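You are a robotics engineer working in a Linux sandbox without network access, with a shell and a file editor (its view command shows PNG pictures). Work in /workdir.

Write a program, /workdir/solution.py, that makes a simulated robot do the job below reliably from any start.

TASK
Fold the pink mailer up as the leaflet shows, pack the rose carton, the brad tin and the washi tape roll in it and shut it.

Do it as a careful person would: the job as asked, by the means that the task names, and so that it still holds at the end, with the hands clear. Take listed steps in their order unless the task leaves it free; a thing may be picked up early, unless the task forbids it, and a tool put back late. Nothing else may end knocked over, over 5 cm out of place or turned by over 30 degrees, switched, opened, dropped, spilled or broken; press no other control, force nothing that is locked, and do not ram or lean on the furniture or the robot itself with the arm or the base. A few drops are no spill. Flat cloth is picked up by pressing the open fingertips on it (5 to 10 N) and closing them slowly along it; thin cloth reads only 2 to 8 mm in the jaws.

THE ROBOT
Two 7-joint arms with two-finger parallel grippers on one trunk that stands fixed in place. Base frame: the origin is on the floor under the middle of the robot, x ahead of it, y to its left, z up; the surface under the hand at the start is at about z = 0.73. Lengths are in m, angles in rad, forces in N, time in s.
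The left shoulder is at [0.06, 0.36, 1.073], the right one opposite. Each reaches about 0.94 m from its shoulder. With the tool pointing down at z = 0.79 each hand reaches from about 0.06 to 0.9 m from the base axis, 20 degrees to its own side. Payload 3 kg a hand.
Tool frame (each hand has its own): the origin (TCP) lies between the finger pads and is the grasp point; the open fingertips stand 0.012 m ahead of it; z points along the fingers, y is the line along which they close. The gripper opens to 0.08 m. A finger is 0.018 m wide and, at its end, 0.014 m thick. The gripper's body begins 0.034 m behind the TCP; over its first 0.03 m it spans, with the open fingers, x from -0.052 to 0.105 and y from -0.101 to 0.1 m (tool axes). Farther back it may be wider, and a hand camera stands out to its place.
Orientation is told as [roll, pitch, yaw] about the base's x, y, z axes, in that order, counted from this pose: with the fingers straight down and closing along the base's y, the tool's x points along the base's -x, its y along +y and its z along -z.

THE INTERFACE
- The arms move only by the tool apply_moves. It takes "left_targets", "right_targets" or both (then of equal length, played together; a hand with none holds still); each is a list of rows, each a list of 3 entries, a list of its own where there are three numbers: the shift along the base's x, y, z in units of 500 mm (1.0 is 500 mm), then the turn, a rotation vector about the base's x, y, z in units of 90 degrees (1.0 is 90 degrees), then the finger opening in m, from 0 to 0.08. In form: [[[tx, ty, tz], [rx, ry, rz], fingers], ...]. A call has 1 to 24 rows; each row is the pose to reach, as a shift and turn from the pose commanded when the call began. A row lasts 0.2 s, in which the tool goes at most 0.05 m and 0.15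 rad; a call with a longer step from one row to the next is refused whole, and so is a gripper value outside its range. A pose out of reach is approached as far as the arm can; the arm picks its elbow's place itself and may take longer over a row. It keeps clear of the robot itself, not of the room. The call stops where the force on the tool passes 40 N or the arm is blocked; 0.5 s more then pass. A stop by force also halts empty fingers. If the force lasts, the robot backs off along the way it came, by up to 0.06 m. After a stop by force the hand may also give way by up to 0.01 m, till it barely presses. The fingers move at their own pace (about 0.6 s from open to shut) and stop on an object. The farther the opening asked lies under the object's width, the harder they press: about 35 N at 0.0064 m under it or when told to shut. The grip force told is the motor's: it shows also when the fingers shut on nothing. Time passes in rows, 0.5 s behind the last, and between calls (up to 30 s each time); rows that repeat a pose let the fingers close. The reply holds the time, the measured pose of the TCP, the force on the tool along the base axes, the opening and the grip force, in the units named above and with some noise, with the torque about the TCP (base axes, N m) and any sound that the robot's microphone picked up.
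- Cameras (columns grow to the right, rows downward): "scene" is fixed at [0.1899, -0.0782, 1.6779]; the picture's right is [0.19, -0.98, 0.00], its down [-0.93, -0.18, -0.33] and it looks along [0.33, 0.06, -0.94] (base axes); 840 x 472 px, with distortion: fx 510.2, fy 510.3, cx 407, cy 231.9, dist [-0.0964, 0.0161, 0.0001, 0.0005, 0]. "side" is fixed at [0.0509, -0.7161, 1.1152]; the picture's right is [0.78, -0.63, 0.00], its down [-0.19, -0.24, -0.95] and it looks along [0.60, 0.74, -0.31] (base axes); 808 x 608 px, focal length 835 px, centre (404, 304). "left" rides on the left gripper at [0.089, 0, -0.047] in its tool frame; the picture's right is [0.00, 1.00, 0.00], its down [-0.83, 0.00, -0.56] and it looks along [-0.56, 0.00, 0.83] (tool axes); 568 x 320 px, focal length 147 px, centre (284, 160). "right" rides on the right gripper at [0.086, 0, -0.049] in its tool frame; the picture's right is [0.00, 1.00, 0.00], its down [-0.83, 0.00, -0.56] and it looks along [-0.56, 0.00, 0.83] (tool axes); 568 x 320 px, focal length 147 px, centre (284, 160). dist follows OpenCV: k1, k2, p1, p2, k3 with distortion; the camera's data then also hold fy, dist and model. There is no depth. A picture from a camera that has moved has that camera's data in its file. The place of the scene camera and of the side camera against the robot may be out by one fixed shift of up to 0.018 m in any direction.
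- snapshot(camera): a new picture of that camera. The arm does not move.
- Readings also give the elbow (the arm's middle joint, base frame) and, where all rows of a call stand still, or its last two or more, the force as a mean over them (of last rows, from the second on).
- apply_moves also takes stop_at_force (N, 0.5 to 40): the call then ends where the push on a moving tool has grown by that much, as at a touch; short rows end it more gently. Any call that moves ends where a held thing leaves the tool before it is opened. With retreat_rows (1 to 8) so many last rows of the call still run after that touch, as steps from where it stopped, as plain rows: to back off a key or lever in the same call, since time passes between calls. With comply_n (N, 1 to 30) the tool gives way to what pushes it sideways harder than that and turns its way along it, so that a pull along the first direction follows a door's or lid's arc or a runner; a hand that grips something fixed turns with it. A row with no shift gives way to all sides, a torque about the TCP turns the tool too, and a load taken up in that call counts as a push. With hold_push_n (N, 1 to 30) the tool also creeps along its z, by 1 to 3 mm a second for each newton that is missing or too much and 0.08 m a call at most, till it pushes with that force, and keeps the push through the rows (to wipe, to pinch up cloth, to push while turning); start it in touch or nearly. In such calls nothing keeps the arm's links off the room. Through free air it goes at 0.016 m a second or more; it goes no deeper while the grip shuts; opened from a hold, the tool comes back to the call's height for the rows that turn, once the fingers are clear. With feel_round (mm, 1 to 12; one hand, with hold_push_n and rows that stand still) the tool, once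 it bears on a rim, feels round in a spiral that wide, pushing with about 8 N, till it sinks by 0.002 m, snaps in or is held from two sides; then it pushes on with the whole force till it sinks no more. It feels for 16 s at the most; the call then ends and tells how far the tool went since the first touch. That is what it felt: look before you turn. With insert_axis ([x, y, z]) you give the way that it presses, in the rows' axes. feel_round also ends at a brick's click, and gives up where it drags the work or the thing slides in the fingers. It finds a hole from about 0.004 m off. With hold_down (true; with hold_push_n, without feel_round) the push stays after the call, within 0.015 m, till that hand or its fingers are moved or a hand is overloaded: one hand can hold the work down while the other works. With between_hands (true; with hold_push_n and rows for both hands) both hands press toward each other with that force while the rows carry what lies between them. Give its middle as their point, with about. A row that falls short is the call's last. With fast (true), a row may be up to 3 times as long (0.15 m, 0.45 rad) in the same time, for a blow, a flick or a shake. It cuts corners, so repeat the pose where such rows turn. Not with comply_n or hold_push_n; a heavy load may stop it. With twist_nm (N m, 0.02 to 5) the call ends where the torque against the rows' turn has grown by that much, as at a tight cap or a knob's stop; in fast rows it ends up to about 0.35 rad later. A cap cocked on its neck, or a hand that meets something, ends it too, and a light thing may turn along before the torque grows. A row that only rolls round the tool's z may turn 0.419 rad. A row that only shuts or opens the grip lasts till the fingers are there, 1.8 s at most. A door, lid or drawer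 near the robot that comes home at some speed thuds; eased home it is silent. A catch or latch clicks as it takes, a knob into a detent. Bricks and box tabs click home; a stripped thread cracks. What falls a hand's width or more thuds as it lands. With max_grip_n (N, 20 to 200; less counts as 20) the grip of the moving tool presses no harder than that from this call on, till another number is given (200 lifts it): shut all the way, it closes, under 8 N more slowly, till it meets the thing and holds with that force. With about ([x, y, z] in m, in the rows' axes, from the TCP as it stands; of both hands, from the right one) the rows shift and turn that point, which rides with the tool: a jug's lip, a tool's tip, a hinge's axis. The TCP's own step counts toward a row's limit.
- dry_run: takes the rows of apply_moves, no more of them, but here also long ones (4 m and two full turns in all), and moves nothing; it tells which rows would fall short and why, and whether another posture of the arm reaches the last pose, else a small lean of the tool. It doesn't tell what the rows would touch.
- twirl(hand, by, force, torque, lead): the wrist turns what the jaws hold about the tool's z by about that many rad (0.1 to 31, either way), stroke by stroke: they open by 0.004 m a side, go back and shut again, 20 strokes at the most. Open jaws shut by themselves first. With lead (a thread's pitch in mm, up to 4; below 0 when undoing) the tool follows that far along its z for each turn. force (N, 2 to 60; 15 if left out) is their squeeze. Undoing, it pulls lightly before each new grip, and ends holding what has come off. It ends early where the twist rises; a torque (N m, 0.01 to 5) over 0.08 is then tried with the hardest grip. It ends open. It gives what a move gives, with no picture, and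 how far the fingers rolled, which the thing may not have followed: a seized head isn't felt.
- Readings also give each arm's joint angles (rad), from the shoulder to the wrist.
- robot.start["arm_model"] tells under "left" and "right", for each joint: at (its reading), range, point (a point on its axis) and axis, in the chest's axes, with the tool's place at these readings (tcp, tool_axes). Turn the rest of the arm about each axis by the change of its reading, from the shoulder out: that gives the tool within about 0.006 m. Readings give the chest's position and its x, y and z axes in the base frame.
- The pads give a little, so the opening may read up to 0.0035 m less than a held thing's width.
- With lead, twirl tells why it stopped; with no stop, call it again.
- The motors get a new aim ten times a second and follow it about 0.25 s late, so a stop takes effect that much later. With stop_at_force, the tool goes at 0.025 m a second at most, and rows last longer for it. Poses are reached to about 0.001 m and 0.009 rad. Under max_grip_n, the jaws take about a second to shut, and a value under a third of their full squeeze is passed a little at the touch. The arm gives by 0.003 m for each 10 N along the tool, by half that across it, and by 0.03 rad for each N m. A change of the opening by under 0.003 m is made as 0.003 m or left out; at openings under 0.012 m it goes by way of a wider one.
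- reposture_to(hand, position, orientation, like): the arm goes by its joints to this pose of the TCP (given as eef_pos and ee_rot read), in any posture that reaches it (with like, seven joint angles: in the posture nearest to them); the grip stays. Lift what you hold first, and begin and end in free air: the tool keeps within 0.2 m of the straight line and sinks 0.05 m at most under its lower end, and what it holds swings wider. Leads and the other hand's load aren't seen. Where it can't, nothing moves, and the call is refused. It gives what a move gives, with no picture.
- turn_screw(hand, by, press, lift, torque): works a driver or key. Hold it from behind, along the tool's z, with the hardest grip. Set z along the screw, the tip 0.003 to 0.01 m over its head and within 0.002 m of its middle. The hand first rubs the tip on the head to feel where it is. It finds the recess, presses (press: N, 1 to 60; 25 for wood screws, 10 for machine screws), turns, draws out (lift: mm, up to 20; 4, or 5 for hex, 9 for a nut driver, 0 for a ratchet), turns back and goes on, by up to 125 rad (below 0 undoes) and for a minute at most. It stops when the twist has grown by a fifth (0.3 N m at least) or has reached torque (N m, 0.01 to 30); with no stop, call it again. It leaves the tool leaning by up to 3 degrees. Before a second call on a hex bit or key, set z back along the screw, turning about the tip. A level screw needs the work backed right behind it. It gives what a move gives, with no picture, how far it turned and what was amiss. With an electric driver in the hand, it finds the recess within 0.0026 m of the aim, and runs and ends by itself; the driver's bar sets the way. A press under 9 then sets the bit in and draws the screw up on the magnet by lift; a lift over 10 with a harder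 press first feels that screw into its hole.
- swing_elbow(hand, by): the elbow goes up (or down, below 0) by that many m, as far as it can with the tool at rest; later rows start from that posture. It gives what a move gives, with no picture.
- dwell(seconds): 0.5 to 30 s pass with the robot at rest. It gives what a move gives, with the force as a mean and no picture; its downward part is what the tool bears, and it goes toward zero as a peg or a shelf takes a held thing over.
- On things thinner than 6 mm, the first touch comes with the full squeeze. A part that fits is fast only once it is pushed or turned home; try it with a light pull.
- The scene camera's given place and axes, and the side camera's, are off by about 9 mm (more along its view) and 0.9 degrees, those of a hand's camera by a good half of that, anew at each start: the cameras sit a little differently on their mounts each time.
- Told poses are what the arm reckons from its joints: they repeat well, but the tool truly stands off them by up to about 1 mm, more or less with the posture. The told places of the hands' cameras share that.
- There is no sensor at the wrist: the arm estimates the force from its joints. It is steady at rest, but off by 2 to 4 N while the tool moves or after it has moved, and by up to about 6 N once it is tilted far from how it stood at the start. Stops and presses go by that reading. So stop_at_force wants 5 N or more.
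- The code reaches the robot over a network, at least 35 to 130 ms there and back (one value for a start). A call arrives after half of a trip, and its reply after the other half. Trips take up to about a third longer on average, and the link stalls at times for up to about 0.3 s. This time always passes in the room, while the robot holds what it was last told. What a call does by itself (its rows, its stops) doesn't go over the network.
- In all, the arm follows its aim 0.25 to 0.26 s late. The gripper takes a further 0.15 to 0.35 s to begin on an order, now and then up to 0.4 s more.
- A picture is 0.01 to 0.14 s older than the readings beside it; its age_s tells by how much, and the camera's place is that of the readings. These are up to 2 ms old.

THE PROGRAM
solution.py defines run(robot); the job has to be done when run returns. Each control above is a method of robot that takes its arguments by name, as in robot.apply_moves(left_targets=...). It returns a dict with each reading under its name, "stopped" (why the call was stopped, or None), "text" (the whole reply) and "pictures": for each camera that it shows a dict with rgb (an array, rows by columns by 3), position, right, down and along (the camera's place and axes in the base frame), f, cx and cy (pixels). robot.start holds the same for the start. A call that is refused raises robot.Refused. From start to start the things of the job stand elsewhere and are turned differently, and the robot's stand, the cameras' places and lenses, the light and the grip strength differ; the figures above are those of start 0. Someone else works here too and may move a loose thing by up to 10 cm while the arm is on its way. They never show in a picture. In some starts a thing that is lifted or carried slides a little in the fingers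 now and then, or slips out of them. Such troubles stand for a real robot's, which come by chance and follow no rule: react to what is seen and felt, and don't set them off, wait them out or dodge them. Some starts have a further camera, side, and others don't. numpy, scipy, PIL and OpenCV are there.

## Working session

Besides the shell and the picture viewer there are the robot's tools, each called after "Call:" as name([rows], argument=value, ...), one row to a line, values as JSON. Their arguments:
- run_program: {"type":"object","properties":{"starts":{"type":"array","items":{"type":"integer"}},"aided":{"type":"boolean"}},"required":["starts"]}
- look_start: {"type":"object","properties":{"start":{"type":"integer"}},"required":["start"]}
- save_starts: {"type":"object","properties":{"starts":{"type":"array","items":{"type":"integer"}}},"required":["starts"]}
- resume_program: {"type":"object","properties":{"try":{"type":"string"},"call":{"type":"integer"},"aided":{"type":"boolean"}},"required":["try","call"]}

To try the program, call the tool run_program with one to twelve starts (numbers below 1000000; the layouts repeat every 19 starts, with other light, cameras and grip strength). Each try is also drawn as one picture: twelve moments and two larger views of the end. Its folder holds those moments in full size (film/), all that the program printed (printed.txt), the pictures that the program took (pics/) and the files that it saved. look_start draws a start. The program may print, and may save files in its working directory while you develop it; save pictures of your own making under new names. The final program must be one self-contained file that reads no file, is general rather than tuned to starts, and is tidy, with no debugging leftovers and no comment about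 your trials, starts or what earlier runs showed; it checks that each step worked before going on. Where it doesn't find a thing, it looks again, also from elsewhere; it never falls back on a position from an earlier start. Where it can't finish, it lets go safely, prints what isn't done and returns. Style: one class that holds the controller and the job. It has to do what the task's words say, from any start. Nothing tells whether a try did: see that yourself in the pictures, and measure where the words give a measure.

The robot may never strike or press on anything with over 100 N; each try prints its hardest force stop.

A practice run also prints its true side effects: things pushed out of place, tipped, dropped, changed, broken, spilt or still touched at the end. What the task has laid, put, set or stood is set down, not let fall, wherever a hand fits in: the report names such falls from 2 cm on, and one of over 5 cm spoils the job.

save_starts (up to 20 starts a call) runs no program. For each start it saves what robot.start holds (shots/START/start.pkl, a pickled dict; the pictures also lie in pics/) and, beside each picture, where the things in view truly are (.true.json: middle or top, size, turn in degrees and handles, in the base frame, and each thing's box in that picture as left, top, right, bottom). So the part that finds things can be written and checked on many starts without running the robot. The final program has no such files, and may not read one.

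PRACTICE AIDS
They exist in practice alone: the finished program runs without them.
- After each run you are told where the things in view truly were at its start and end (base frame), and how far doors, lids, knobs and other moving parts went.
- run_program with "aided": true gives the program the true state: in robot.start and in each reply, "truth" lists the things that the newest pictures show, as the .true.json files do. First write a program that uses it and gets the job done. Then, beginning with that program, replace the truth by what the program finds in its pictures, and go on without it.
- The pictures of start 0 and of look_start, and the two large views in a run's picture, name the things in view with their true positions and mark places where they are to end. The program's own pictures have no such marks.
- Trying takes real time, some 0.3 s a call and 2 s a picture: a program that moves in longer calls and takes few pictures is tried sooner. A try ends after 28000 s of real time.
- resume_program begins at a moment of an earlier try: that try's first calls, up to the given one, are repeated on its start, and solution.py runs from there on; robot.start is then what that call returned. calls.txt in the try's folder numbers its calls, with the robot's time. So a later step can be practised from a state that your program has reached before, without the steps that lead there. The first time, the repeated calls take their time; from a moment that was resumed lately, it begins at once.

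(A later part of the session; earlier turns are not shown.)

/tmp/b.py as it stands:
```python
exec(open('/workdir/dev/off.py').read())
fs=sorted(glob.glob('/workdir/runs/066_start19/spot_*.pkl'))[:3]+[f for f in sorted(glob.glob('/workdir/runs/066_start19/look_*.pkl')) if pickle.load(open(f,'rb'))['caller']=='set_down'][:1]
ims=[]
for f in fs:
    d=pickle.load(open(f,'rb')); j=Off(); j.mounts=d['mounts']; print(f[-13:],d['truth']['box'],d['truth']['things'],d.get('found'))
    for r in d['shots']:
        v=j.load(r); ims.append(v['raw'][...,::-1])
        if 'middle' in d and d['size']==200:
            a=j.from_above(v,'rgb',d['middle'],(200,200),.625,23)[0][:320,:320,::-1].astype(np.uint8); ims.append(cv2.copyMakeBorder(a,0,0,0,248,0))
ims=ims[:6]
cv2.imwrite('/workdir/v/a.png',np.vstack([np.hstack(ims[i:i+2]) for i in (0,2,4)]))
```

```bash
cd /workdir; python3 dev/b.py final; cp solution.py /tmp/solution_v13_final.py; rm -rf src_v13; cp -r src src_v13; diff /tmp/solution_v12_final.py solution.py; python3 -m pyflakes solution.py 2>&1 | head; python3 dev/fake.py 480 180 -450 480 -60 -120 F 2>&1 | tail -5; cmp solution.py /tmp/solution_v13_final.py && echo final
```

```text
359c359
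<         """A new picture, with its camera's place, colour maps, and a mask of what the hands leave in view."""
---
>         """A new picture, with its camera's place, colour maps, and masks of glare and of what the hands leave open."""
368c368
<         view['open'] = self.hand_mask(view)
---
>         view['open'], view['glare'] = self.hand_mask(view), np.float32(view['rgb'][..., 1] > 228)
478,479c478,479
<         votes = [cv2.resize((2 * view['pink'] - 1) * view['open'], None, fx=.5, fy=.5, interpolation=cv2.INTER_AREA)
<                  for view in views]
---
>         votes = [cv2.resize((2 * view['pink'] - 1) * view['open'] * (1 - .85 * view['glare']), None, fx=.5, fy=.5,
>                             interpolation=cv2.INTER_AREA) for view in views]
533c533,534
<         seen = (depth > 25) & (np.abs(sight[:, 2]) > .12)
---
>         glare = self.sample(view['glare'], (pixels - 4 * normal)[None])[0]
>         seen = (depth > 25) & (np.abs(sight[:, 2]) > .12) & (glare < .5)
1326a1328,1350
>     def gap_to(self, name, points):
>         """How far points in the box frame are from the side of a thing."""
>         place, size = self.things[name], vec(*THINGS[name]) / 2
>         local = (points - self.in_box(place)) @ rz(place[2] - self.box[2])[:2, :2]
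>         if size[0] == size[1]:
>             return np.linalg.norm(local, axis=1) - size[0]
>         return np.linalg.norm(np.maximum(np.abs(local) - size, 0), axis=1)
> 
>     def berth(self, name):
>         """Where a thing comes down in the box and where it is slid to, moved aside for what is seen in its way."""
>         def clear_place(wish, margin):
>             x, y = np.meshgrid(np.arange(-32, 33), np.arange(-23, 27))
>             places = np.c_[x.ravel(), y.ravel()]
>             overlap = sum(np.maximum(radius + margin - self.gap_to(other, places + offset), 0) ** 2
>                           for other in others for offset, radius in parts)
>             return places[np.argmin(overlap / 2 + np.linalg.norm(places - wish, axis=1))]
> 
>         plan, half = STOWING[name], THINGS[name][1] / 2
>         parts = [((0, 0), half)] + [((side * (half + 7), plan['grip'][0]), 7) for side in SIDES]
>         others = [other for other, place in self.things.items() if other != name and self.inside(place)]
>         over = clear_place(plan['over'], 4)
>         return over, clear_place(over - plan['over'] + plan['goal'], -1)
> 
1329c1353
<         over, goal, expected = STOWING[name]['over'], STOWING[name]['goal'], self.box.copy()
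---
>         (over, goal), expected = self.berth(name), self.box.copy()
1419c1443
<         return abs(place[0]) > 26 or name != 'rose carton' and np.linalg.norm(place - STOWING[name]['goal']) < 9
---
>         return abs(place[0]) > 26 or name != 'rose carton' and np.linalg.norm(place - self.berth(name)[1]) < 9
1422a1447,1448
>         if self.packed - set(self.things):
>             self.overlook(self.box, 230, 200)
1549c1575
<             self.go('left', [self.holding(name, STOWING[name]['goal'], 4.5)], step=4)
---
>             self.go('left', [self.holding(name, self.berth(name)[1], 4.5)], step=4)
python3.13: No module named pyflakes
  File "/workdir/dev/fake.py", line 91, in pick_up
    def pick_up(s,name): s.width=THINGS[name][1]/1000; return super().pick_up(name)
                                                              ~~~~~~~~~~~~~~~^^^^^^
  File "SOL", line 1296, in pick_up
TypeError: J.spot_things() got an unexpected keyword argument 'least'
final
```

```bash
cd /workdir; grep -n "def spot_things" dev/fake.py; sed -i -E 's/def spot_things\(([^)]*)\)/def spot_things(\1,**kw)/' dev/fake.py; timeout 250 python3 dev/fake.py 480 180 -450 480 -60 -120 F 2>&1 | tail -8; cmp solution.py /tmp/solution_v13_final.py && echo final
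```

```text
84:    def spot_things(s,middle,size):
      ! hand 9.27 l:cam r:block shut_lid:1606 > tuck_in:1595  | self.go('right', [astride(46, 0, -92, 70), astride(46, 30, -94, 69), astride(46,
      ! hand 9.19 l:cam r:block shut_lid:1606 > tuck_in:1597  | self.go('right', [wedging(interp(a, (38, 114), (46, 54)), a) for a in [38] + swe
      ! hand 9.19 l:cam r:block shut_lid:1606 > tuck_in:1598  | self.go('right', [wedging(a, interp(a, (65, 70), (114, 108))) for a in sweep(54,
      ! hand 9.19 l:cam r:block shut_lid:1606 > tuck_in:1599  | self.go('right', [astride(71, 44, -44), astride(72, 50, -56), astride(74, 50, -7
      ! hand 9.19 l:cam r:block shut_lid:1606 > tuck_in:1600 > unpin_box:1548  | self.go('left', [self.on_wall(58)], -1, step=4)
      ! hand 16.94 l:cam r:block shut_lid:1606 > tuck_in:1600 > unpin_box:1549  | self.go('left', [self.on_wall(62, 110)], -1, step=10)
      ! hand 15.57 l:body2 r:block shut_lid:1616 > stand_back:811  | self.swing_to(hand, self.vantage(hand, (max(self.box[0], 400), self.box[1])), 40
The mailer is folded, packed and shut.
final
```

Call:
run_program(starts=[215,198,208,209,210,211,212,213,214,216,217,218])

```text
start 215: the program ran to its end; ended at 839 s after 533 calls; force stops 0; side effects: none; picture: runs/088_start215/film.png
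truly, at the start (base frame, m): pink mailer middle [0.463, -0.129, 0.731], turned -77.0 degrees; rose carton middle [0.435, 0.184, 0.746], turned 128.0 degrees; pink mailer inside top [0.467, -0.128, 0.733], turned -77.0 degrees; brad tin middle [0.511, 0.231, 0.746], turned 122.0 degrees; washi tape roll middle [0.587, 0.279, 0.746], turned 122.0 degrees; small project board middle [0.511, 0.231, 0.733], turned 122.0 degrees; pink mailer back wall middle [0.54, -0.111, 0.731], turned to -0.0 degrees (shut 90.0, open 0.0); pink mailer right back ear middle [0.561, -0.211, 0.731], turned to 0.0 degrees (shut 90.0, open 0.0); pink mailer right outer wall middle [0.489, -0.236, 0.731], turned to -0.0 degrees (shut 90.0, open 0.0); pink mailer lid middle [0.614, -0.094, 0.731], turned to -0.0 degrees (shut 90.0, open 0.0); pink mailer right lid wing middle [0.635, -0.182, 0.731], turned to 0.0 degrees (shut 90.0, open 0.0); pink mailer right wall top middle [0.495, -0.265, 0.731], turned to -0.0 degrees (shut 90.0, open 0.0); pink mailer front wall middle [0.388, -0.147, 0.731], turned to 0.0 degrees (shut 90.0, open 0.0); pink mailer left back ear middle [0.515, -0.012, 0.731], turned to 0.0 degrees (shut 90.0, open 0.0); pink mailer right inner wall middle [0.502, -0.293, 0.731], turned to -0.0 degrees (shut 90.0, open 0.0); pink mailer right front ear middle [0.412, -0.246, 0.731], turned to -0.0 degrees (shut 90.0, open 0.0)
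truly, at the end (base frame, m): pink mailer middle [0.471, -0.12, 0.732], turned -91.0 degrees; rose carton middle [0.492, -0.083, 0.744], turned 179.0 degrees; pink mailer inside top [0.475, -0.12, 0.733], turned -91.0 degrees; brad tin middle [0.493, -0.146, 0.743], turned 117.0 degrees; washi tape roll middle [0.454, -0.126, 0.743], turned 120.0 degrees; pink mailer left wall top middle [0.472, -0.04, 0.784], turned to 94.9 degrees (shut 90.0, open 0.0); pink mailer right wall top middle [0.47, -0.201, 0.784], turned to 90.6 degrees (shut 90.0, open 0.0); pink mailer left outer wall middle [0.472, -0.037, 0.758], turned to 89.5 degrees (shut 90.0, open 0.0); pink mailer right outer wall middle [0.47, -0.204, 0.758], turned to 89.5 degrees (shut 90.0, open 0.0); pink mailer left lid wing middle [0.473, -0.049, 0.763], turned to 92.8 degrees (shut 90.0, open 0.0); pink mailer left inner wall middle [0.472, -0.044, 0.758], turned to 84.3 degrees (shut 90.0, open 0.0); pink mailer left front ear middle [0.443, -0.04, 0.757], turned to 89.4 degrees (shut 90.0, open 0.0); pink mailer right inner wall middle [0.47, -0.197, 0.759], turned to 88.7 degrees (shut 90.0, open 0.0); pink mailer right lid wing middle [0.471, -0.188, 0.764], turned to 103.3 degrees (shut 90.0, open 0.0); pink mailer right front ear middle [0.441, -0.2, 0.757], turned to 89.4 degrees (shut 90.0, open 0.0); pink mailer left back ear middle [0.501, -0.041, 0.756], turned to 89.4 degrees (shut 90.0, open 0.0)
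truly, parts that move: pink mailer back wall turns from 90 (shut) to 0 (open) degrees: -0 at the start, -0 to 148.9 on the way, 90.7 at the end; pink mailer right back ear turns from 90 (shut) to 0 (open) degrees: 0 at the start, -11.1 to 116.1 on the way, 89.4 at the end; pink mailer right outer wall turns from 90 (shut) to 0 (open) degrees: -0 at the start, -0 to 90.7 on the way, 89.5 at the end; pink mailer lid turns from 90 (shut) to 0 (open) degrees: -0 at the start, -64.8 to 91.5 on the way, 91.5 at the end; pink mailer right lid wing turns from 90 (shut) to 0 (open) degrees: 0 at the start, -0.2 to 172 on the way, 103.3 at the end; pink mailer right wall top turns from 90 (shut) to 0 (open) degrees: -0 at the start, -0 to 98.8 on the way, 90.6 at the end; pink mailer front wall turns from 90 (shut) to 0 (open) degrees: 0 at the start, 0 to 144.3 on the way, 89.6 at the end; pink mailer left back ear turns from 90 (shut) to 0 (open) degrees: 0 at the start, -26.9 to 113.3 on the way, 89.4 at the end
The mailer is folded, packed and shut.

start 198: the program ran to its end; ended at 823 s after 548 calls; force stops 0; side effects: none; picture: runs/088_start198/film.png
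truly, at the start (base frame, m): pink mailer middle [0.42, -0.23, 0.731], turned -39.0 degrees; rose carton middle [0.389, 0.141, 0.746], turned 92.0 degrees; pink mailer inside top [0.422, -0.226, 0.733], turned -39.0 degrees; brad tin middle [0.479, 0.134, 0.746], turned 86.0 degrees; washi tape roll middle [0.568, 0.127, 0.746], turned 86.0 degrees; small project board middle [0.479, 0.134, 0.733], turned 86.0 degrees; pink mailer right back ear middle [0.547, -0.234, 0.731], turned to 0.0 degrees (shut 90.0, open 0.0); pink mailer right wall top middle [0.529, -0.317, 0.731], turned to -0.0 degrees (shut 90.0, open 0.0); pink mailer right inner wall middle [0.551, -0.336, 0.731], turned to -0.0 degrees (shut 90.0, open 0.0); pink mailer right outer wall middle [0.505, -0.299, 0.731], turned to -0.0 degrees (shut 90.0, open 0.0); pink mailer tuck flap middle [0.562, -0.053, 0.731], turned to -0.0 degrees (shut 90.0, open 0.0); pink mailer right lid wing middle [0.588, -0.166, 0.731], turned to 0.0 degrees (shut 90.0, open 0.0); pink mailer right front ear middle [0.451, -0.353, 0.731], turned to -0.0 degrees (shut 90.0, open 0.0); pink mailer back wall middle [0.469, -0.169, 0.731], turned to -0.0 degrees (shut 90.0, open 0.0); pink mailer lid middle [0.517, -0.109, 0.731], turned to -0.0 degrees (shut 90.0, open 0.0); pink mailer left lid wing middle [0.446, -0.052, 0.731], turned to 0.0 degrees (shut 90.0, open 0.0)
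truly, at the end (base frame, m): pink mailer middle [0.47, -0.168, 0.732], turned -90.0 degrees; rose carton middle [0.491, -0.13, 0.744], turned -180.0 degrees; pink mailer inside top [0.474, -0.168, 0.733], turned -90.0 degrees; brad tin middle [0.496, -0.192, 0.743], turned 83.0 degrees; washi tape roll middle [0.455, -0.173, 0.743], turned 83.0 degrees; pink mailer left wall top middle [0.471, -0.088, 0.784], turned to 94.9 degrees (shut 90.0, open 0.0); pink mailer right wall top middle [0.47, -0.248, 0.785], turned to 90.5 degrees (shut 90.0, open 0.0); pink mailer left outer wall middle [0.471, -0.085, 0.758], turned to 89.5 degrees (shut 90.0, open 0.0); pink mailer left lid wing middle [0.471, -0.097, 0.763], turned to 92.1 degrees (shut 90.0, open 0.0); pink mailer left inner wall middle [0.471, -0.092, 0.758], turned to 84.3 degrees (shut 90.0, open 0.0); pink mailer left front ear middle [0.441, -0.088, 0.757], turned to 89.4 degrees (shut 90.0, open 0.0); pink mailer right outer wall middle [0.47, -0.252, 0.758], turned to 89.5 degrees (shut 90.0, open 0.0); pink mailer left back ear middle [0.499, -0.088, 0.756], turned to 89.4 degrees (shut 90.0, open 0.0); pink mailer right inner wall middle [0.47, -0.245, 0.759], turned to 88.7 degrees (shut 90.0, open 0.0); pink mailer right lid wing middle [0.471, -0.236, 0.764], turned to 103.3 degrees (shut 90.0, open 0.0); pink mailer right front ear middle [0.44, -0.248, 0.757], turned to 89.4 degrees (shut 90.0, open 0.0)
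truly, parts that move: pink mailer right back ear turns from 90 (shut) to 0 (open) degrees: 0 at the start, -11.2 to 114.6 on the way, 89.4 at the end; pink mailer right wall top turns from 90 (shut) to 0 (open) degrees: -0 at the start, -0 to 98.7 on the way, 90.5 at the end; pink mailer right inner wall turns from 90 (shut) to 0 (open) degrees: -0 at the start, -0 to 106.7 on the way, 88.7 at the end; pink mailer right outer wall turns from 90 (shut) to 0 (open) degrees: -0 at the start, -0 to 90.6 on the way, 89.5 at the end; pink mailer tuck flap turns from 90 (shut) to 0 (open) degrees: -0 at the start, -0 to 105.2 on the way, 88 at the end; pink mailer right lid wing turns from 90 (shut) to 0 (open) degrees: 0 at the start, -0.3 to 172 on the way, 103.3 at the end; pink mailer right front ear turns from 90 (shut) to 0 (open) degrees: -0 at the start, -24.9 to 115.1 on the way, 89.4 at the end; pink mailer back wall turns from 90 (shut) to 0 (open) degrees: -0 at the start, -0 to 149.1 on the way, 90.8 at the end
The mailer is folded, packed and shut.

start 208: the program ran to its end; ended at 1002 s after 648 calls; force stops 0; side effects: none; picture: runs/088_start208/film.png
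truly, at the start (base frame, m): pink mailer middle [0.526, -0.192, 0.731], turned -74.0 degrees; rose carton middle [0.469, 0.194, 0.746], turned 71.0 degrees; pink mailer inside top [0.53, -0.191, 0.733], turned -74.0 degrees; brad tin middle [0.551, 0.156, 0.746], turned 65.0 degrees; washi tape roll middle [0.632, 0.118, 0.746], turned 65.0 degrees; small project board middle [0.551, 0.156, 0.733], turned 65.0 degrees; pink mailer right front ear middle [0.481, -0.311, 0.731], turned to -0.0 degrees (shut 90.0, open 0.0); pink mailer left inner wall middle [0.479, -0.03, 0.731], turned to -0.0 degrees (shut 90.0, open 0.0); pink mailer front wall middle [0.451, -0.213, 0.731], turned to 0.0 degrees (shut 90.0, open 0.0); pink mailer right outer wall middle [0.556, -0.298, 0.731], turned to -0.0 degrees (shut 90.0, open 0.0); pink mailer right wall top middle [0.565, -0.326, 0.731], turned to -0.0 degrees (shut 90.0, open 0.0); pink mailer left wall top middle [0.487, -0.057, 0.731], turned to -0.0 degrees (shut 90.0, open 0.0); pink mailer right inner wall middle [0.573, -0.354, 0.731], turned to -0.0 degrees (shut 90.0, open 0.0); pink mailer right back ear middle [0.628, -0.269, 0.731], turned to 0.0 degrees (shut 90.0, open 0.0); pink mailer back wall middle [0.601, -0.17, 0.731], turned to -0.0 degrees (shut 90.0, open 0.0); pink mailer left back ear middle [0.571, -0.072, 0.731], turned to 0.0 degrees (shut 90.0, open 0.0)
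truly, at the end (base frame, m): pink mailer middle [0.474, -0.185, 0.732], turned -88.0 degrees; rose carton middle [0.492, -0.146, 0.744], turned -177.0 degrees; pink mailer inside top [0.478, -0.185, 0.733], turned -88.0 degrees; brad tin middle [0.501, -0.208, 0.743], turned 65.0 degrees; washi tape roll middle [0.461, -0.19, 0.743], turned 72.0 degrees; pink mailer right wall top middle [0.477, -0.265, 0.785], turned to 90.4 degrees (shut 90.0, open 0.0); pink mailer left wall top middle [0.472, -0.104, 0.784], turned to 94.9 degrees (shut 90.0, open 0.0); pink mailer right outer wall middle [0.477, -0.268, 0.758], turned to 89.5 degrees (shut 90.0, open 0.0); pink mailer left outer wall middle [0.472, -0.101, 0.758], turned to 89.5 degrees (shut 90.0, open 0.0); pink mailer left lid wing middle [0.473, -0.114, 0.763], turned to 93.6 degrees (shut 90.0, open 0.0); pink mailer right inner wall middle [0.477, -0.261, 0.759], turned to 88.8 degrees (shut 90.0, open 0.0); pink mailer right lid wing middle [0.477, -0.252, 0.764], turned to 103.3 degrees (shut 90.0, open 0.0); pink mailer left inner wall middle [0.472, -0.108, 0.758], turned to 84.3 degrees (shut 90.0, open 0.0); pink mailer right front ear middle [0.447, -0.266, 0.757], turned to 89.4 degrees (shut 90.0, open 0.0); pink mailer left back ear middle [0.501, -0.104, 0.756], turned to 89.4 degrees (shut 90.0, open 0.0); pink mailer left front ear middle [0.443, -0.105, 0.757], turned to 89.4 degrees (shut 90.0, open 0.0)
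truly, parts that move: pink mailer right front ear turns from 90 (shut) to 0 (open) degrees: -0 at the start, -19.7 to 117.6 on the way, 89.4 at the end; pink mailer left inner wall turns from 90 (shut) to 0 (open) degrees: -0 at the start, -0 to 99.1 on the way, 84.3 at the end; pink mailer front wall turns from 90 (shut) to 0 (open) degrees: 0 at the start, 0 to 144 on the way, 89.3 at the end; pink mailer right outer wall turns from 90 (shut) to 0 (open) degrees: -0 at the start, -0 to 90.6 on the way, 89.5 at the end; pink mailer right wall top turns from 90 (shut) to 0 (open) degrees: -0 at the start, -0 to 99 on the way, 90.4 at the end; pink mailer left wall top turns from 90 (shut) to 0 (open) degrees: -0 at the start, -0 to 99.3 on the way, 94.9 at the end; pink mailer right inner wall turns from 90 (shut) to 0 (open) degrees: -0 at the start, -0 to 100.5 on the way, 88.8 at the end; pink mailer right back ear turns from 90 (shut) to 0 (open) degrees: 0 at the start, -11 to 116.4 on the way, 89.4 at the end
While trying to pack the washi tape roll: stopped in row 9 (left hand): the held thing left the tool; the commanded pose is now the measured one
While trying to pack the washi tape roll: stopped in row 5 (left hand): the held thing left the tool; the commanded pose is now the measured one
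The mailer is folded, packed and shut.

start 209: the program ran to its end; ended at 787 s after 517 calls; force stops 0; side effects: none; picture: runs/088_start209/film.png
truly, at the start (base frame, m): pink mailer middle [0.452, -0.185, 0.731], turned -123.0 degrees; rose carton middle [0.551, 0.249, 0.746], turned 22.0 degrees; pink mailer inside top [0.455, -0.188, 0.733], turned -123.0 degrees; brad tin middle [0.575, 0.162, 0.746], turned 16.0 degrees; washi tape roll middle [0.6, 0.076, 0.746], turned 16.0 degrees; pink mailer back wall middle [0.518, -0.228, 0.731], turned to -0.0 degrees (shut 90.0, open 0.0); pink mailer lid middle [0.582, -0.269, 0.731], turned to -0.0 degrees (shut 90.0, open 0.0); pink mailer left lid wing middle [0.632, -0.192, 0.731], turned to 0.0 degrees (shut 90.0, open 0.0); pink mailer left back ear middle [0.571, -0.141, 0.731], turned to 0.0 degrees (shut 90.0, open 0.0); pink mailer tuck flap middle [0.643, -0.308, 0.731], turned to -0.0 degrees (shut 90.0, open 0.0); pink mailer right lid wing middle [0.533, -0.346, 0.731], turned to 0.0 degrees (shut 90.0, open 0.0); pink mailer left outer wall middle [0.511, -0.093, 0.731], turned to -0.0 degrees (shut 90.0, open 0.0); pink mailer right back ear middle [0.461, -0.313, 0.731], turned to 0.0 degrees (shut 90.0, open 0.0); pink mailer left wall top middle [0.527, -0.068, 0.731], turned to -0.0 degrees (shut 90.0, open 0.0); small project board middle [0.575, 0.162, 0.733], turned 16.0 degrees; pink mailer left inner wall middle [0.543, -0.043, 0.731], turned to -0.0 degrees (shut 90.0, open 0.0)
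truly, at the end (base frame, m): pink mailer middle [0.472, -0.214, 0.731], turned -93.0 degrees; rose carton middle [0.495, -0.178, 0.743], turned -2.0 degrees; pink mailer inside top [0.476, -0.214, 0.733], turned -93.0 degrees; brad tin middle [0.495, -0.24, 0.743], turned 11.0 degrees; washi tape roll middle [0.457, -0.218, 0.743], turned 11.0 degrees; pink mailer left wall top middle [0.475, -0.134, 0.784], turned to 94.8 degrees (shut 90.0, open 0.0); pink mailer right wall top middle [0.468, -0.294, 0.785], turned to 90.1 degrees (shut 90.0, open 0.0); pink mailer left outer wall middle [0.476, -0.131, 0.758], turned to 89.5 degrees (shut 90.0, open 0.0); pink mailer left lid wing middle [0.476, -0.142, 0.764], turned to 90.6 degrees (shut 90.0, open 0.0); pink mailer right outer wall middle [0.467, -0.298, 0.758], turned to 89.5 degrees (shut 90.0, open 0.0); pink mailer left front ear middle [0.446, -0.133, 0.757], turned to 89.4 degrees (shut 90.0, open 0.0); pink mailer left inner wall middle [0.475, -0.138, 0.758], turned to 84.4 degrees (shut 90.0, open 0.0); pink mailer right inner wall middle [0.468, -0.29, 0.759], turned to 89.2 degrees (shut 90.0, open 0.0); pink mailer right lid wing middle [0.469, -0.282, 0.764], turned to 103.3 degrees (shut 90.0, open 0.0); pink mailer right back ear middle [0.497, -0.296, 0.756], turned to 89.4 degrees (shut 90.0, open 0.0); pink mailer right front ear middle [0.438, -0.293, 0.757], turned to 89.4 degrees (shut 90.0, open 0.0)
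truly, parts that move: pink mailer back wall turns from 90 (shut) to 0 (open) degrees: -0 at the start, -0 to 149.5 on the way, 90.5 at the end; pink mailer lid turns from 90 (shut) to 0 (open) degrees: -0 at the start, -65.3 to 91.5 on the way, 91.5 at the end; pink mailer left lid wing turns from 90 (shut) to 0 (open) degrees: 0 at the start, -1.9 to 172 on the way, 90.6 at the end; pink mailer left back ear turns from 90 (shut) to 0 (open) degrees: 0 at the start, -27.9 to 114.9 on the way, 89.4 at the end; pink mailer tuck flap turns from 90 (shut) to 0 (open) degrees: -0 at the start, -0 to 104.7 on the way, 88 at the end; pink mailer right lid wing turns from 90 (shut) to 0 (open) degrees: 0 at the start, -0.7 to 172 on the way, 103.3 at the end; pink mailer left outer wall turns from 90 (shut) to 0 (open) degrees: -0 at the start, -0 to 90.5 on the way, 89.5 at the end; pink mailer right back ear turns from 90 (shut) to 0 (open) degrees: 0 at the start, -12.8 to 117.2 on the way, 89.4 at the end
The mailer is folded, packed and shut.

start 210: the program ran to its end; ended at 859 s after 568 calls; force stops 0; side effects: none; picture: runs/088_start210/film.png
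truly, at the start (base frame, m): pink mailer middle [0.561, -0.198, 0.731], turned -61.0 degrees; rose carton middle [0.611, 0.267, 0.746], turned 56.0 degrees; pink mailer inside top [0.564, -0.196, 0.733], turned -61.0 degrees; brad tin middle [0.68, 0.209, 0.746], turned 50.0 degrees; washi tape roll middle [0.748, 0.151, 0.746], turned 50.0 degrees; small project board middle [0.68, 0.209, 0.733], turned 50.0 degrees; pink mailer right back ear middle [0.677, -0.251, 0.731], turned to 0.0 degrees (shut 90.0, open 0.0); pink mailer back wall middle [0.629, -0.161, 0.731], turned to -0.0 degrees (shut 90.0, open 0.0); pink mailer right lid wing middle [0.741, -0.204, 0.731], turned to 0.0 degrees (shut 90.0, open 0.0); pink mailer lid middle [0.696, -0.124, 0.731], turned to -0.0 degrees (shut 90.0, open 0.0); pink mailer right outer wall middle [0.614, -0.295, 0.731], turned to -0.0 degrees (shut 90.0, open 0.0); pink mailer right wall top middle [0.628, -0.321, 0.731], turned to -0.0 degrees (shut 90.0, open 0.0); pink mailer right inner wall middle [0.642, -0.347, 0.731], turned to -0.0 degrees (shut 90.0, open 0.0); pink mailer tuck flap middle [0.76, -0.089, 0.731], turned to -0.0 degrees (shut 90.0, open 0.0); pink mailer left back ear middle [0.579, -0.072, 0.731], turned to 0.0 degrees (shut 90.0, open 0.0); pink mailer left lid wing middle [0.653, -0.044, 0.731], turned to 0.0 degrees (shut 90.0, open 0.0)
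truly, at the end (base frame, m): pink mailer middle [0.495, -0.086, 0.732], turned -91.0 degrees; rose carton middle [0.514, -0.048, 0.744], turned -180.0 degrees; pink mailer inside top [0.499, -0.086, 0.733], turned -91.0 degrees; brad tin middle [0.52, -0.11, 0.743], turned 48.0 degrees; washi tape roll middle [0.479, -0.093, 0.743], turned 48.0 degrees; pink mailer right wall top middle [0.494, -0.166, 0.785], turned to 90.5 degrees (shut 90.0, open 0.0); pink mailer left wall top middle [0.496, -0.005, 0.784], turned to 94.9 degrees (shut 90.0, open 0.0); pink mailer right outer wall middle [0.494, -0.169, 0.758], turned to 89.5 degrees (shut 90.0, open 0.0); pink mailer left outer wall middle [0.496, -0.002, 0.758], turned to 89.5 degrees (shut 90.0, open 0.0); pink mailer left lid wing middle [0.497, -0.014, 0.764], turned to 91.6 degrees (shut 90.0, open 0.0); pink mailer right inner wall middle [0.494, -0.162, 0.759], turned to 88.8 degrees (shut 90.0, open 0.0); pink mailer right lid wing middle [0.495, -0.153, 0.764], turned to 103.3 degrees (shut 90.0, open 0.0); pink mailer left inner wall middle [0.496, -0.009, 0.758], turned to 84.3 degrees (shut 90.0, open 0.0); pink mailer left front ear middle [0.467, -0.005, 0.757], turned to 89.4 degrees (shut 90.0, open 0.0); pink mailer right front ear middle [0.464, -0.165, 0.757], turned to 89.4 degrees (shut 90.0, open 0.0); pink mailer right back ear middle [0.523, -0.166, 0.756], turned to 89.4 degrees (shut 90.0, open 0.0)
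truly, parts that move: pink mailer right back ear turns from 90 (shut) to 0 (open) degrees: 0 at the start, -10.6 to 115.3 on the way, 89.4 at the end; pink mailer back wall turns from 90 (shut) to 0 (open) degrees: -0 at the start, -0 to 148.4 on the way, 90.5 at the end; pink mailer right lid wing turns from 90 (shut) to 0 (open) degrees: 0 at the start, -0.7 to 172 on the way, 103.3 at the end; pink mailer lid turns from 90 (shut) to 0 (open) degrees: -0 at the start, -64.3 to 91.5 on the way, 91.5 at the end; pink mailer right outer wall turns from 90 (shut) to 0 (open) degrees: -0 at the start, -0.1 to 90.6 on the way, 89.5 at the end; pink mailer right wall top turns from 90 (shut) to 0 (open) degrees: -0 at the start, -0 to 99.1 on the way, 90.5 at the end; pink mailer right inner wall turns from 90 (shut) to 0 (open) degrees: -0 at the start, -0 to 103.9 on the way, 88.8 at the end; pink mailer tuck flap turns from 90 (shut) to 0 (open) degrees: -0 at the start, -0.1 to 104.1 on the way, 88 at the end
The mailer is folded, packed and shut.

start 211: the program ran to its end; ended at 911 s after 581 calls; force stops 0; side effects: none; picture: runs/088_start211/film.png
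truly, at the start (base frame, m): pink mailer middle [0.393, -0.012, 0.731], turned -97.0 degrees; rose carton middle [0.567, 0.254, 0.746], turned -95.0 degrees; pink mailer inside top [0.397, -0.012, 0.733], turned -97.0 degrees; brad tin middle [0.479, 0.271, 0.746], turned -101.0 degrees; washi tape roll middle [0.39, 0.288, 0.746], turned -101.0 degrees; pink mailer back wall middle [0.47, -0.021, 0.731], turned to -0.0 degrees (shut 90.0, open 0.0); pink mailer lid middle [0.546, -0.031, 0.731], turned to -0.0 degrees (shut 90.0, open 0.0); pink mailer right back ear middle [0.456, -0.123, 0.731], turned to 0.0 degrees (shut 90.0, open 0.0); pink mailer right lid wing middle [0.535, -0.121, 0.731], turned to 0.0 degrees (shut 90.0, open 0.0); pink mailer left back ear middle [0.481, 0.08, 0.731], turned to 0.0 degrees (shut 90.0, open 0.0); pink mailer left lid wing middle [0.558, 0.059, 0.731], turned to 0.0 degrees (shut 90.0, open 0.0); pink mailer right outer wall middle [0.379, -0.121, 0.731], turned to -0.0 degrees (shut 90.0, open 0.0); pink mailer tuck flap middle [0.618, -0.04, 0.731], turned to -0.0 degrees (shut 90.0, open 0.0); pink mailer right wall top middle [0.375, -0.15, 0.731], turned to -0.0 degrees (shut 90.0, open 0.0); pink mailer left outer wall middle [0.406, 0.098, 0.731], turned to -0.0 degrees (shut 90.0, open 0.0); pink mailer front wall middle [0.315, -0.002, 0.731], turned to 0.0 degrees (shut 90.0, open 0.0)
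truly, at the end (base frame, m): pink mailer middle [0.468, -0.056, 0.732], turned -90.0 degrees; rose carton middle [0.488, -0.019, 0.744], turned 0.0 degrees; pink mailer inside top [0.472, -0.056, 0.733], turned -90.0 degrees; brad tin middle [0.493, -0.08, 0.743], turned -103.0 degrees; washi tape roll middle [0.452, -0.061, 0.743], turned -103.0 degrees; pink mailer left wall top middle [0.468, 0.025, 0.784], turned to 94.9 degrees (shut 90.0, open 0.0); pink mailer right wall top middle [0.468, -0.136, 0.785], turned to 89.7 degrees (shut 90.0, open 0.0); pink mailer left outer wall middle [0.468, 0.028, 0.758], turned to 89.5 degrees (shut 90.0, open 0.0); pink mailer left lid wing middle [0.469, 0.015, 0.763], turned to 93.8 degrees (shut 90.0, open 0.0); pink mailer right outer wall middle [0.468, -0.139, 0.758], turned to 89.5 degrees (shut 90.0, open 0.0); pink mailer left inner wall middle [0.468, 0.021, 0.758], turned to 84.3 degrees (shut 90.0, open 0.0); pink mailer left front ear middle [0.438, 0.024, 0.757], turned to 89.4 degrees (shut 90.0, open 0.0); pink mailer right inner wall middle [0.468, -0.132, 0.759], turned to 89.5 degrees (shut 90.0, open 0.0); pink mailer right lid wing middle [0.469, -0.123, 0.764], turned to 103.2 degrees (shut 90.0, open 0.0); pink mailer left back ear middle [0.497, 0.025, 0.756], turned to 89.4 degrees (shut 90.0, open 0.0); pink mailer right front ear middle [0.439, -0.136, 0.757], turned to 89.4 degrees (shut 90.0, open 0.0)
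truly, parts that move: pink mailer back wall turns from 90 (shut) to 0 (open) degrees: -0 at the start, -0 to 147.8 on the way, 91.2 at the end; pink mailer lid turns from 90 (shut) to 0 (open) degrees: -0 at the start, -62.4 to 91.5 on the way, 91.5 at the end; pink mailer right back ear turns from 90 (shut) to 0 (open) degrees: 0 at the start, -9.3 to 116.9 on the way, 89.4 at the end; pink mailer right lid wing turns from 90 (shut) to 0 (open) degrees: 0 at the start, -0.5 to 172 on the way, 103.2 at the end; pink mailer left back ear turns from 90 (shut) to 0 (open) degrees: 0 at the start, -23.2 to 112.7 on the way, 89.4 at the end; pink mailer left lid wing turns from 90 (shut) to 0 (open) degrees: 0 at the start, -1.6 to 172 on the way, 93.8 at the end; pink mailer right outer wall turns from 90 (shut) to 0 (open) degrees: -0 at the start, -0.1 to 90.6 on the way, 89.5 at the end; pink mailer tuck flap turns from 90 (shut) to 0 (open) degrees: -0 at the start, -0 to 111.5 on the way, 88 at the end
While trying to pack the rose carton: stopped in row 4 (left hand): the held thing left the tool; the commanded pose is now the measured one
The mailer is folded, packed and shut.

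start 212: the program ran to its end; ended at 858 s after 545 calls; force stops 0; side effects: none; picture: runs/088_start212/film.png
truly, at the start (base frame, m): pink mailer middle [0.376, -0.173, 0.731], turned -69.0 degrees; rose carton middle [0.463, 0.204, 0.746], turned 60.0 degrees; pink mailer inside top [0.379, -0.171, 0.733], turned -69.0 degrees; brad tin middle [0.536, 0.151, 0.746], turned 54.0 degrees; washi tape roll middle [0.608, 0.097, 0.746], turned 54.0 degrees; mailer leaflet middle [0.813, -0.111, 0.863], turned -91.0 degrees; pink mailer right lid wing middle [0.553, -0.203, 0.731], turned to 0.0 degrees (shut 90.0, open 0.0); pink mailer right back ear middle [0.484, -0.241, 0.731], turned to 0.0 degrees (shut 90.0, open 0.0); pink mailer tuck flap middle [0.588, -0.092, 0.731], turned to -0.0 degrees (shut 90.0, open 0.0); pink mailer lid middle [0.52, -0.118, 0.731], turned to -0.0 degrees (shut 90.0, open 0.0); small project board middle [0.536, 0.151, 0.733], turned 54.0 degrees; pink mailer back wall middle [0.449, -0.145, 0.731], turned to -0.0 degrees (shut 90.0, open 0.0); pink mailer right inner wall middle [0.436, -0.33, 0.731], turned to -0.0 degrees (shut 90.0, open 0.0); pink mailer right wall top middle [0.425, -0.303, 0.731], turned to -0.0 degrees (shut 90.0, open 0.0); pink mailer right outer wall middle [0.415, -0.275, 0.731], turned to -0.0 degrees (shut 90.0, open 0.0); pink mailer left lid wing middle [0.488, -0.032, 0.731], turned to 0.0 degrees (shut 90.0, open 0.0)
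truly, at the end (base frame, m): pink mailer middle [0.466, -0.205, 0.732], turned -88.0 degrees; rose carton middle [0.484, -0.166, 0.744], turned -177.0 degrees; pink mailer inside top [0.47, -0.205, 0.733], turned -88.0 degrees; brad tin middle [0.491, -0.228, 0.743], turned 53.0 degrees; washi tape roll middle [0.45, -0.21, 0.743], turned 54.0 degrees; pink mailer left wall top middle [0.464, -0.125, 0.784], turned to 94.9 degrees (shut 90.0, open 0.0); pink mailer right wall top middle [0.468, -0.285, 0.784], turned to 90.7 degrees (shut 90.0, open 0.0); pink mailer left outer wall middle [0.464, -0.121, 0.758], turned to 89.5 degrees (shut 90.0, open 0.0); pink mailer right outer wall middle [0.468, -0.288, 0.758], turned to 89.5 degrees (shut 90.0, open 0.0); pink mailer left lid wing middle [0.465, -0.134, 0.763], turned to 92.4 degrees (shut 90.0, open 0.0); pink mailer left inner wall middle [0.464, -0.128, 0.758], turned to 84.3 degrees (shut 90.0, open 0.0); pink mailer right inner wall middle [0.468, -0.281, 0.759], turned to 88.6 degrees (shut 90.0, open 0.0); pink mailer right lid wing middle [0.469, -0.272, 0.764], turned to 103.3 degrees (shut 90.0, open 0.0); pink mailer right front ear middle [0.439, -0.286, 0.757], turned to 89.4 degrees (shut 90.0, open 0.0); pink mailer left back ear middle [0.492, -0.124, 0.756], turned to 89.4 degrees (shut 90.0, open 0.0); pink mailer left front ear middle [0.434, -0.125, 0.757], turned to 89.4 degrees (shut 90.0, open 0.0)
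truly, parts that move: pink mailer right lid wing turns from 90 (shut) to 0 (open) degrees: 0 at the start, 0 to 172 on the way, 103.3 at the end; pink mailer right back ear turns from 90 (shut) to 0 (open) degrees: 0 at the start, -13.5 to 116 on the way, 89.4 at the end; pink mailer tuck flap turns from 90 (shut) to 0 (open) degrees: -0 at the start, -0 to 109.6 on the way, 88 at the end; pink mailer lid turns from 90 (shut) to 0 (open) degrees: -0 at the start, -66.5 to 91.5 on the way, 91.5 at the end; pink mailer back wall turns from 90 (shut) to 0 (open) degrees: -0 at the start, -0 to 149.5 on the way, 91.2 at the end; pink mailer right inner wall turns from 90 (shut) to 0 (open) degrees: -0 at the start, -0 to 108 on the way, 88.6 at the end; pink mailer right wall top turns from 90 (shut) to 0 (open) degrees: -0 at the start, -0 to 98.8 on the way, 90.7 at the end; pink mailer right outer wall turns from 90 (shut) to 0 (open) degrees: -0 at the start, -0 to 90.6 on the way, 89.5 at the end
The mailer is folded, packed and shut.

start 213: the program ran to its end; ended at 795 s after 519 calls; force stops 0; side effects: none; picture: runs/088_start213/film.png
truly, at the start (base frame, m): pink mailer middle [0.571, -0.228, 0.731], turned 133.0 degrees; rose carton middle [0.667, 0.041, 0.746], turned 173.0 degrees; pink mailer inside top [0.569, -0.231, 0.733], turned 133.0 degrees; brad tin middle [0.687, 0.129, 0.746], turned 167.0 degrees; washi tape roll middle [0.706, 0.217, 0.746], turned 167.0 degrees; pink mailer back wall middle [0.515, -0.282, 0.731], turned to -0.0 degrees (shut 90.0, open 0.0); small project board middle [0.687, 0.129, 0.733], turned 167.0 degrees; pink mailer front wall middle [0.628, -0.175, 0.731], turned to 0.0 degrees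 (shut 90.0, open 0.0); pink mailer left outer wall middle [0.647, -0.308, 0.731], turned to -0.0 degrees (shut 90.0, open 0.0); pink mailer left back ear middle [0.586, -0.355, 0.731], turned to 0.0 degrees (shut 90.0, open 0.0); pink mailer right outer wall middle [0.496, -0.148, 0.731], turned to -0.0 degrees (shut 90.0, open 0.0); pink mailer right back ear middle [0.446, -0.207, 0.731], turned to 0.0 degrees (shut 90.0, open 0.0); pink mailer left front ear middle [0.697, -0.25, 0.731], turned to -0.0 degrees (shut 90.0, open 0.0); pink mailer left wall top middle [0.667, -0.33, 0.731], turned to -0.0 degrees (shut 90.0, open 0.0); pink mailer right front ear middle [0.557, -0.101, 0.731], turned to -0.0 degrees (shut 90.0, open 0.0); pink mailer lid middle [0.459, -0.334, 0.731], turned to -0.0 degrees (shut 90.0, open 0.0)
truly, at the end (base frame, m): pink mailer middle [0.481, -0.231, 0.731], turned -88.0 degrees; rose carton middle [0.5, -0.193, 0.743], turned -178.0 degrees; pink mailer inside top [0.485, -0.231, 0.733], turned -88.0 degrees; brad tin middle [0.507, -0.256, 0.743], turned 168.0 degrees; washi tape roll middle [0.465, -0.237, 0.743], turned 167.0 degrees; pink mailer right wall top middle [0.484, -0.312, 0.785], turned to 90.1 degrees (shut 90.0, open 0.0); pink mailer left wall top middle [0.479, -0.151, 0.784], turned to 94.8 degrees (shut 90.0, open 0.0); pink mailer right outer wall middle [0.484, -0.315, 0.758], turned to 89.5 degrees (shut 90.0, open 0.0); pink mailer left outer wall middle [0.479, -0.148, 0.758], turned to 89.5 degrees (shut 90.0, open 0.0); pink mailer left lid wing middle [0.48, -0.161, 0.763], turned to 93.4 degrees (shut 90.0, open 0.0); pink mailer right inner wall middle [0.483, -0.308, 0.759], turned to 89.2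 degrees (shut 90.0, open 0.0); pink mailer right front ear middle [0.454, -0.312, 0.757], turned to 89.4 degrees (shut 90.0, open 0.0); pink mailer right lid wing middle [0.484, -0.299, 0.764], turned to 103.3 degrees (shut 90.0, open 0.0); pink mailer left inner wall middle [0.479, -0.155, 0.758], turned to 84.4 degrees (shut 90.0, open 0.0); pink mailer left front ear middle [0.45, -0.152, 0.757], turned to 89.4 degrees (shut 90.0, open 0.0); pink mailer left back ear middle [0.508, -0.15, 0.756], turned to 89.4 degrees (shut 90.0, open 0.0)
truly, parts that move: pink mailer back wall turns from 90 (shut) to 0 (open) degrees: -0 at the start, -0 to 150 on the way, 91.1 at the end; pink mailer front wall turns from 90 (shut) to 0 (open) degrees: 0 at the start, -0.2 to 143.3 on the way, 89.3 at the end; pink mailer left outer wall turns from 90 (shut) to 0 (open) degrees: -0 at the start, -0.1 to 90.5 on the way, 89.5 at the end; pink mailer left back ear turns from 90 (shut) to 0 (open) degrees: 0 at the start, -29.3 to 116.3 on the way, 89.4 at the end; pink mailer right outer wall turns from 90 (shut) to 0 (open) degrees: -0 at the start, -0 to 90.8 on the way, 89.5 at the end; pink mailer right back ear turns from 90 (shut) to 0 (open) degrees: 0 at the start, -13 to 114.7 on the way, 89.4 at the end; pink mailer left front ear turns from 90 (shut) to 0 (open) degrees: -0 at the start, -18 to 118.8 on the way, 89.4 at the end; pink mailer left wall top turns from 90 (shut) to 0 (open) degrees: -0 at the start, -0 to 99.3 on the way, 94.8 at the end
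The mailer is folded, packed and shut.

start 214: the program ran to its end; ended at 810 s after 541 calls; force stops 0; side effects: none; picture: runs/088_start214/film.png
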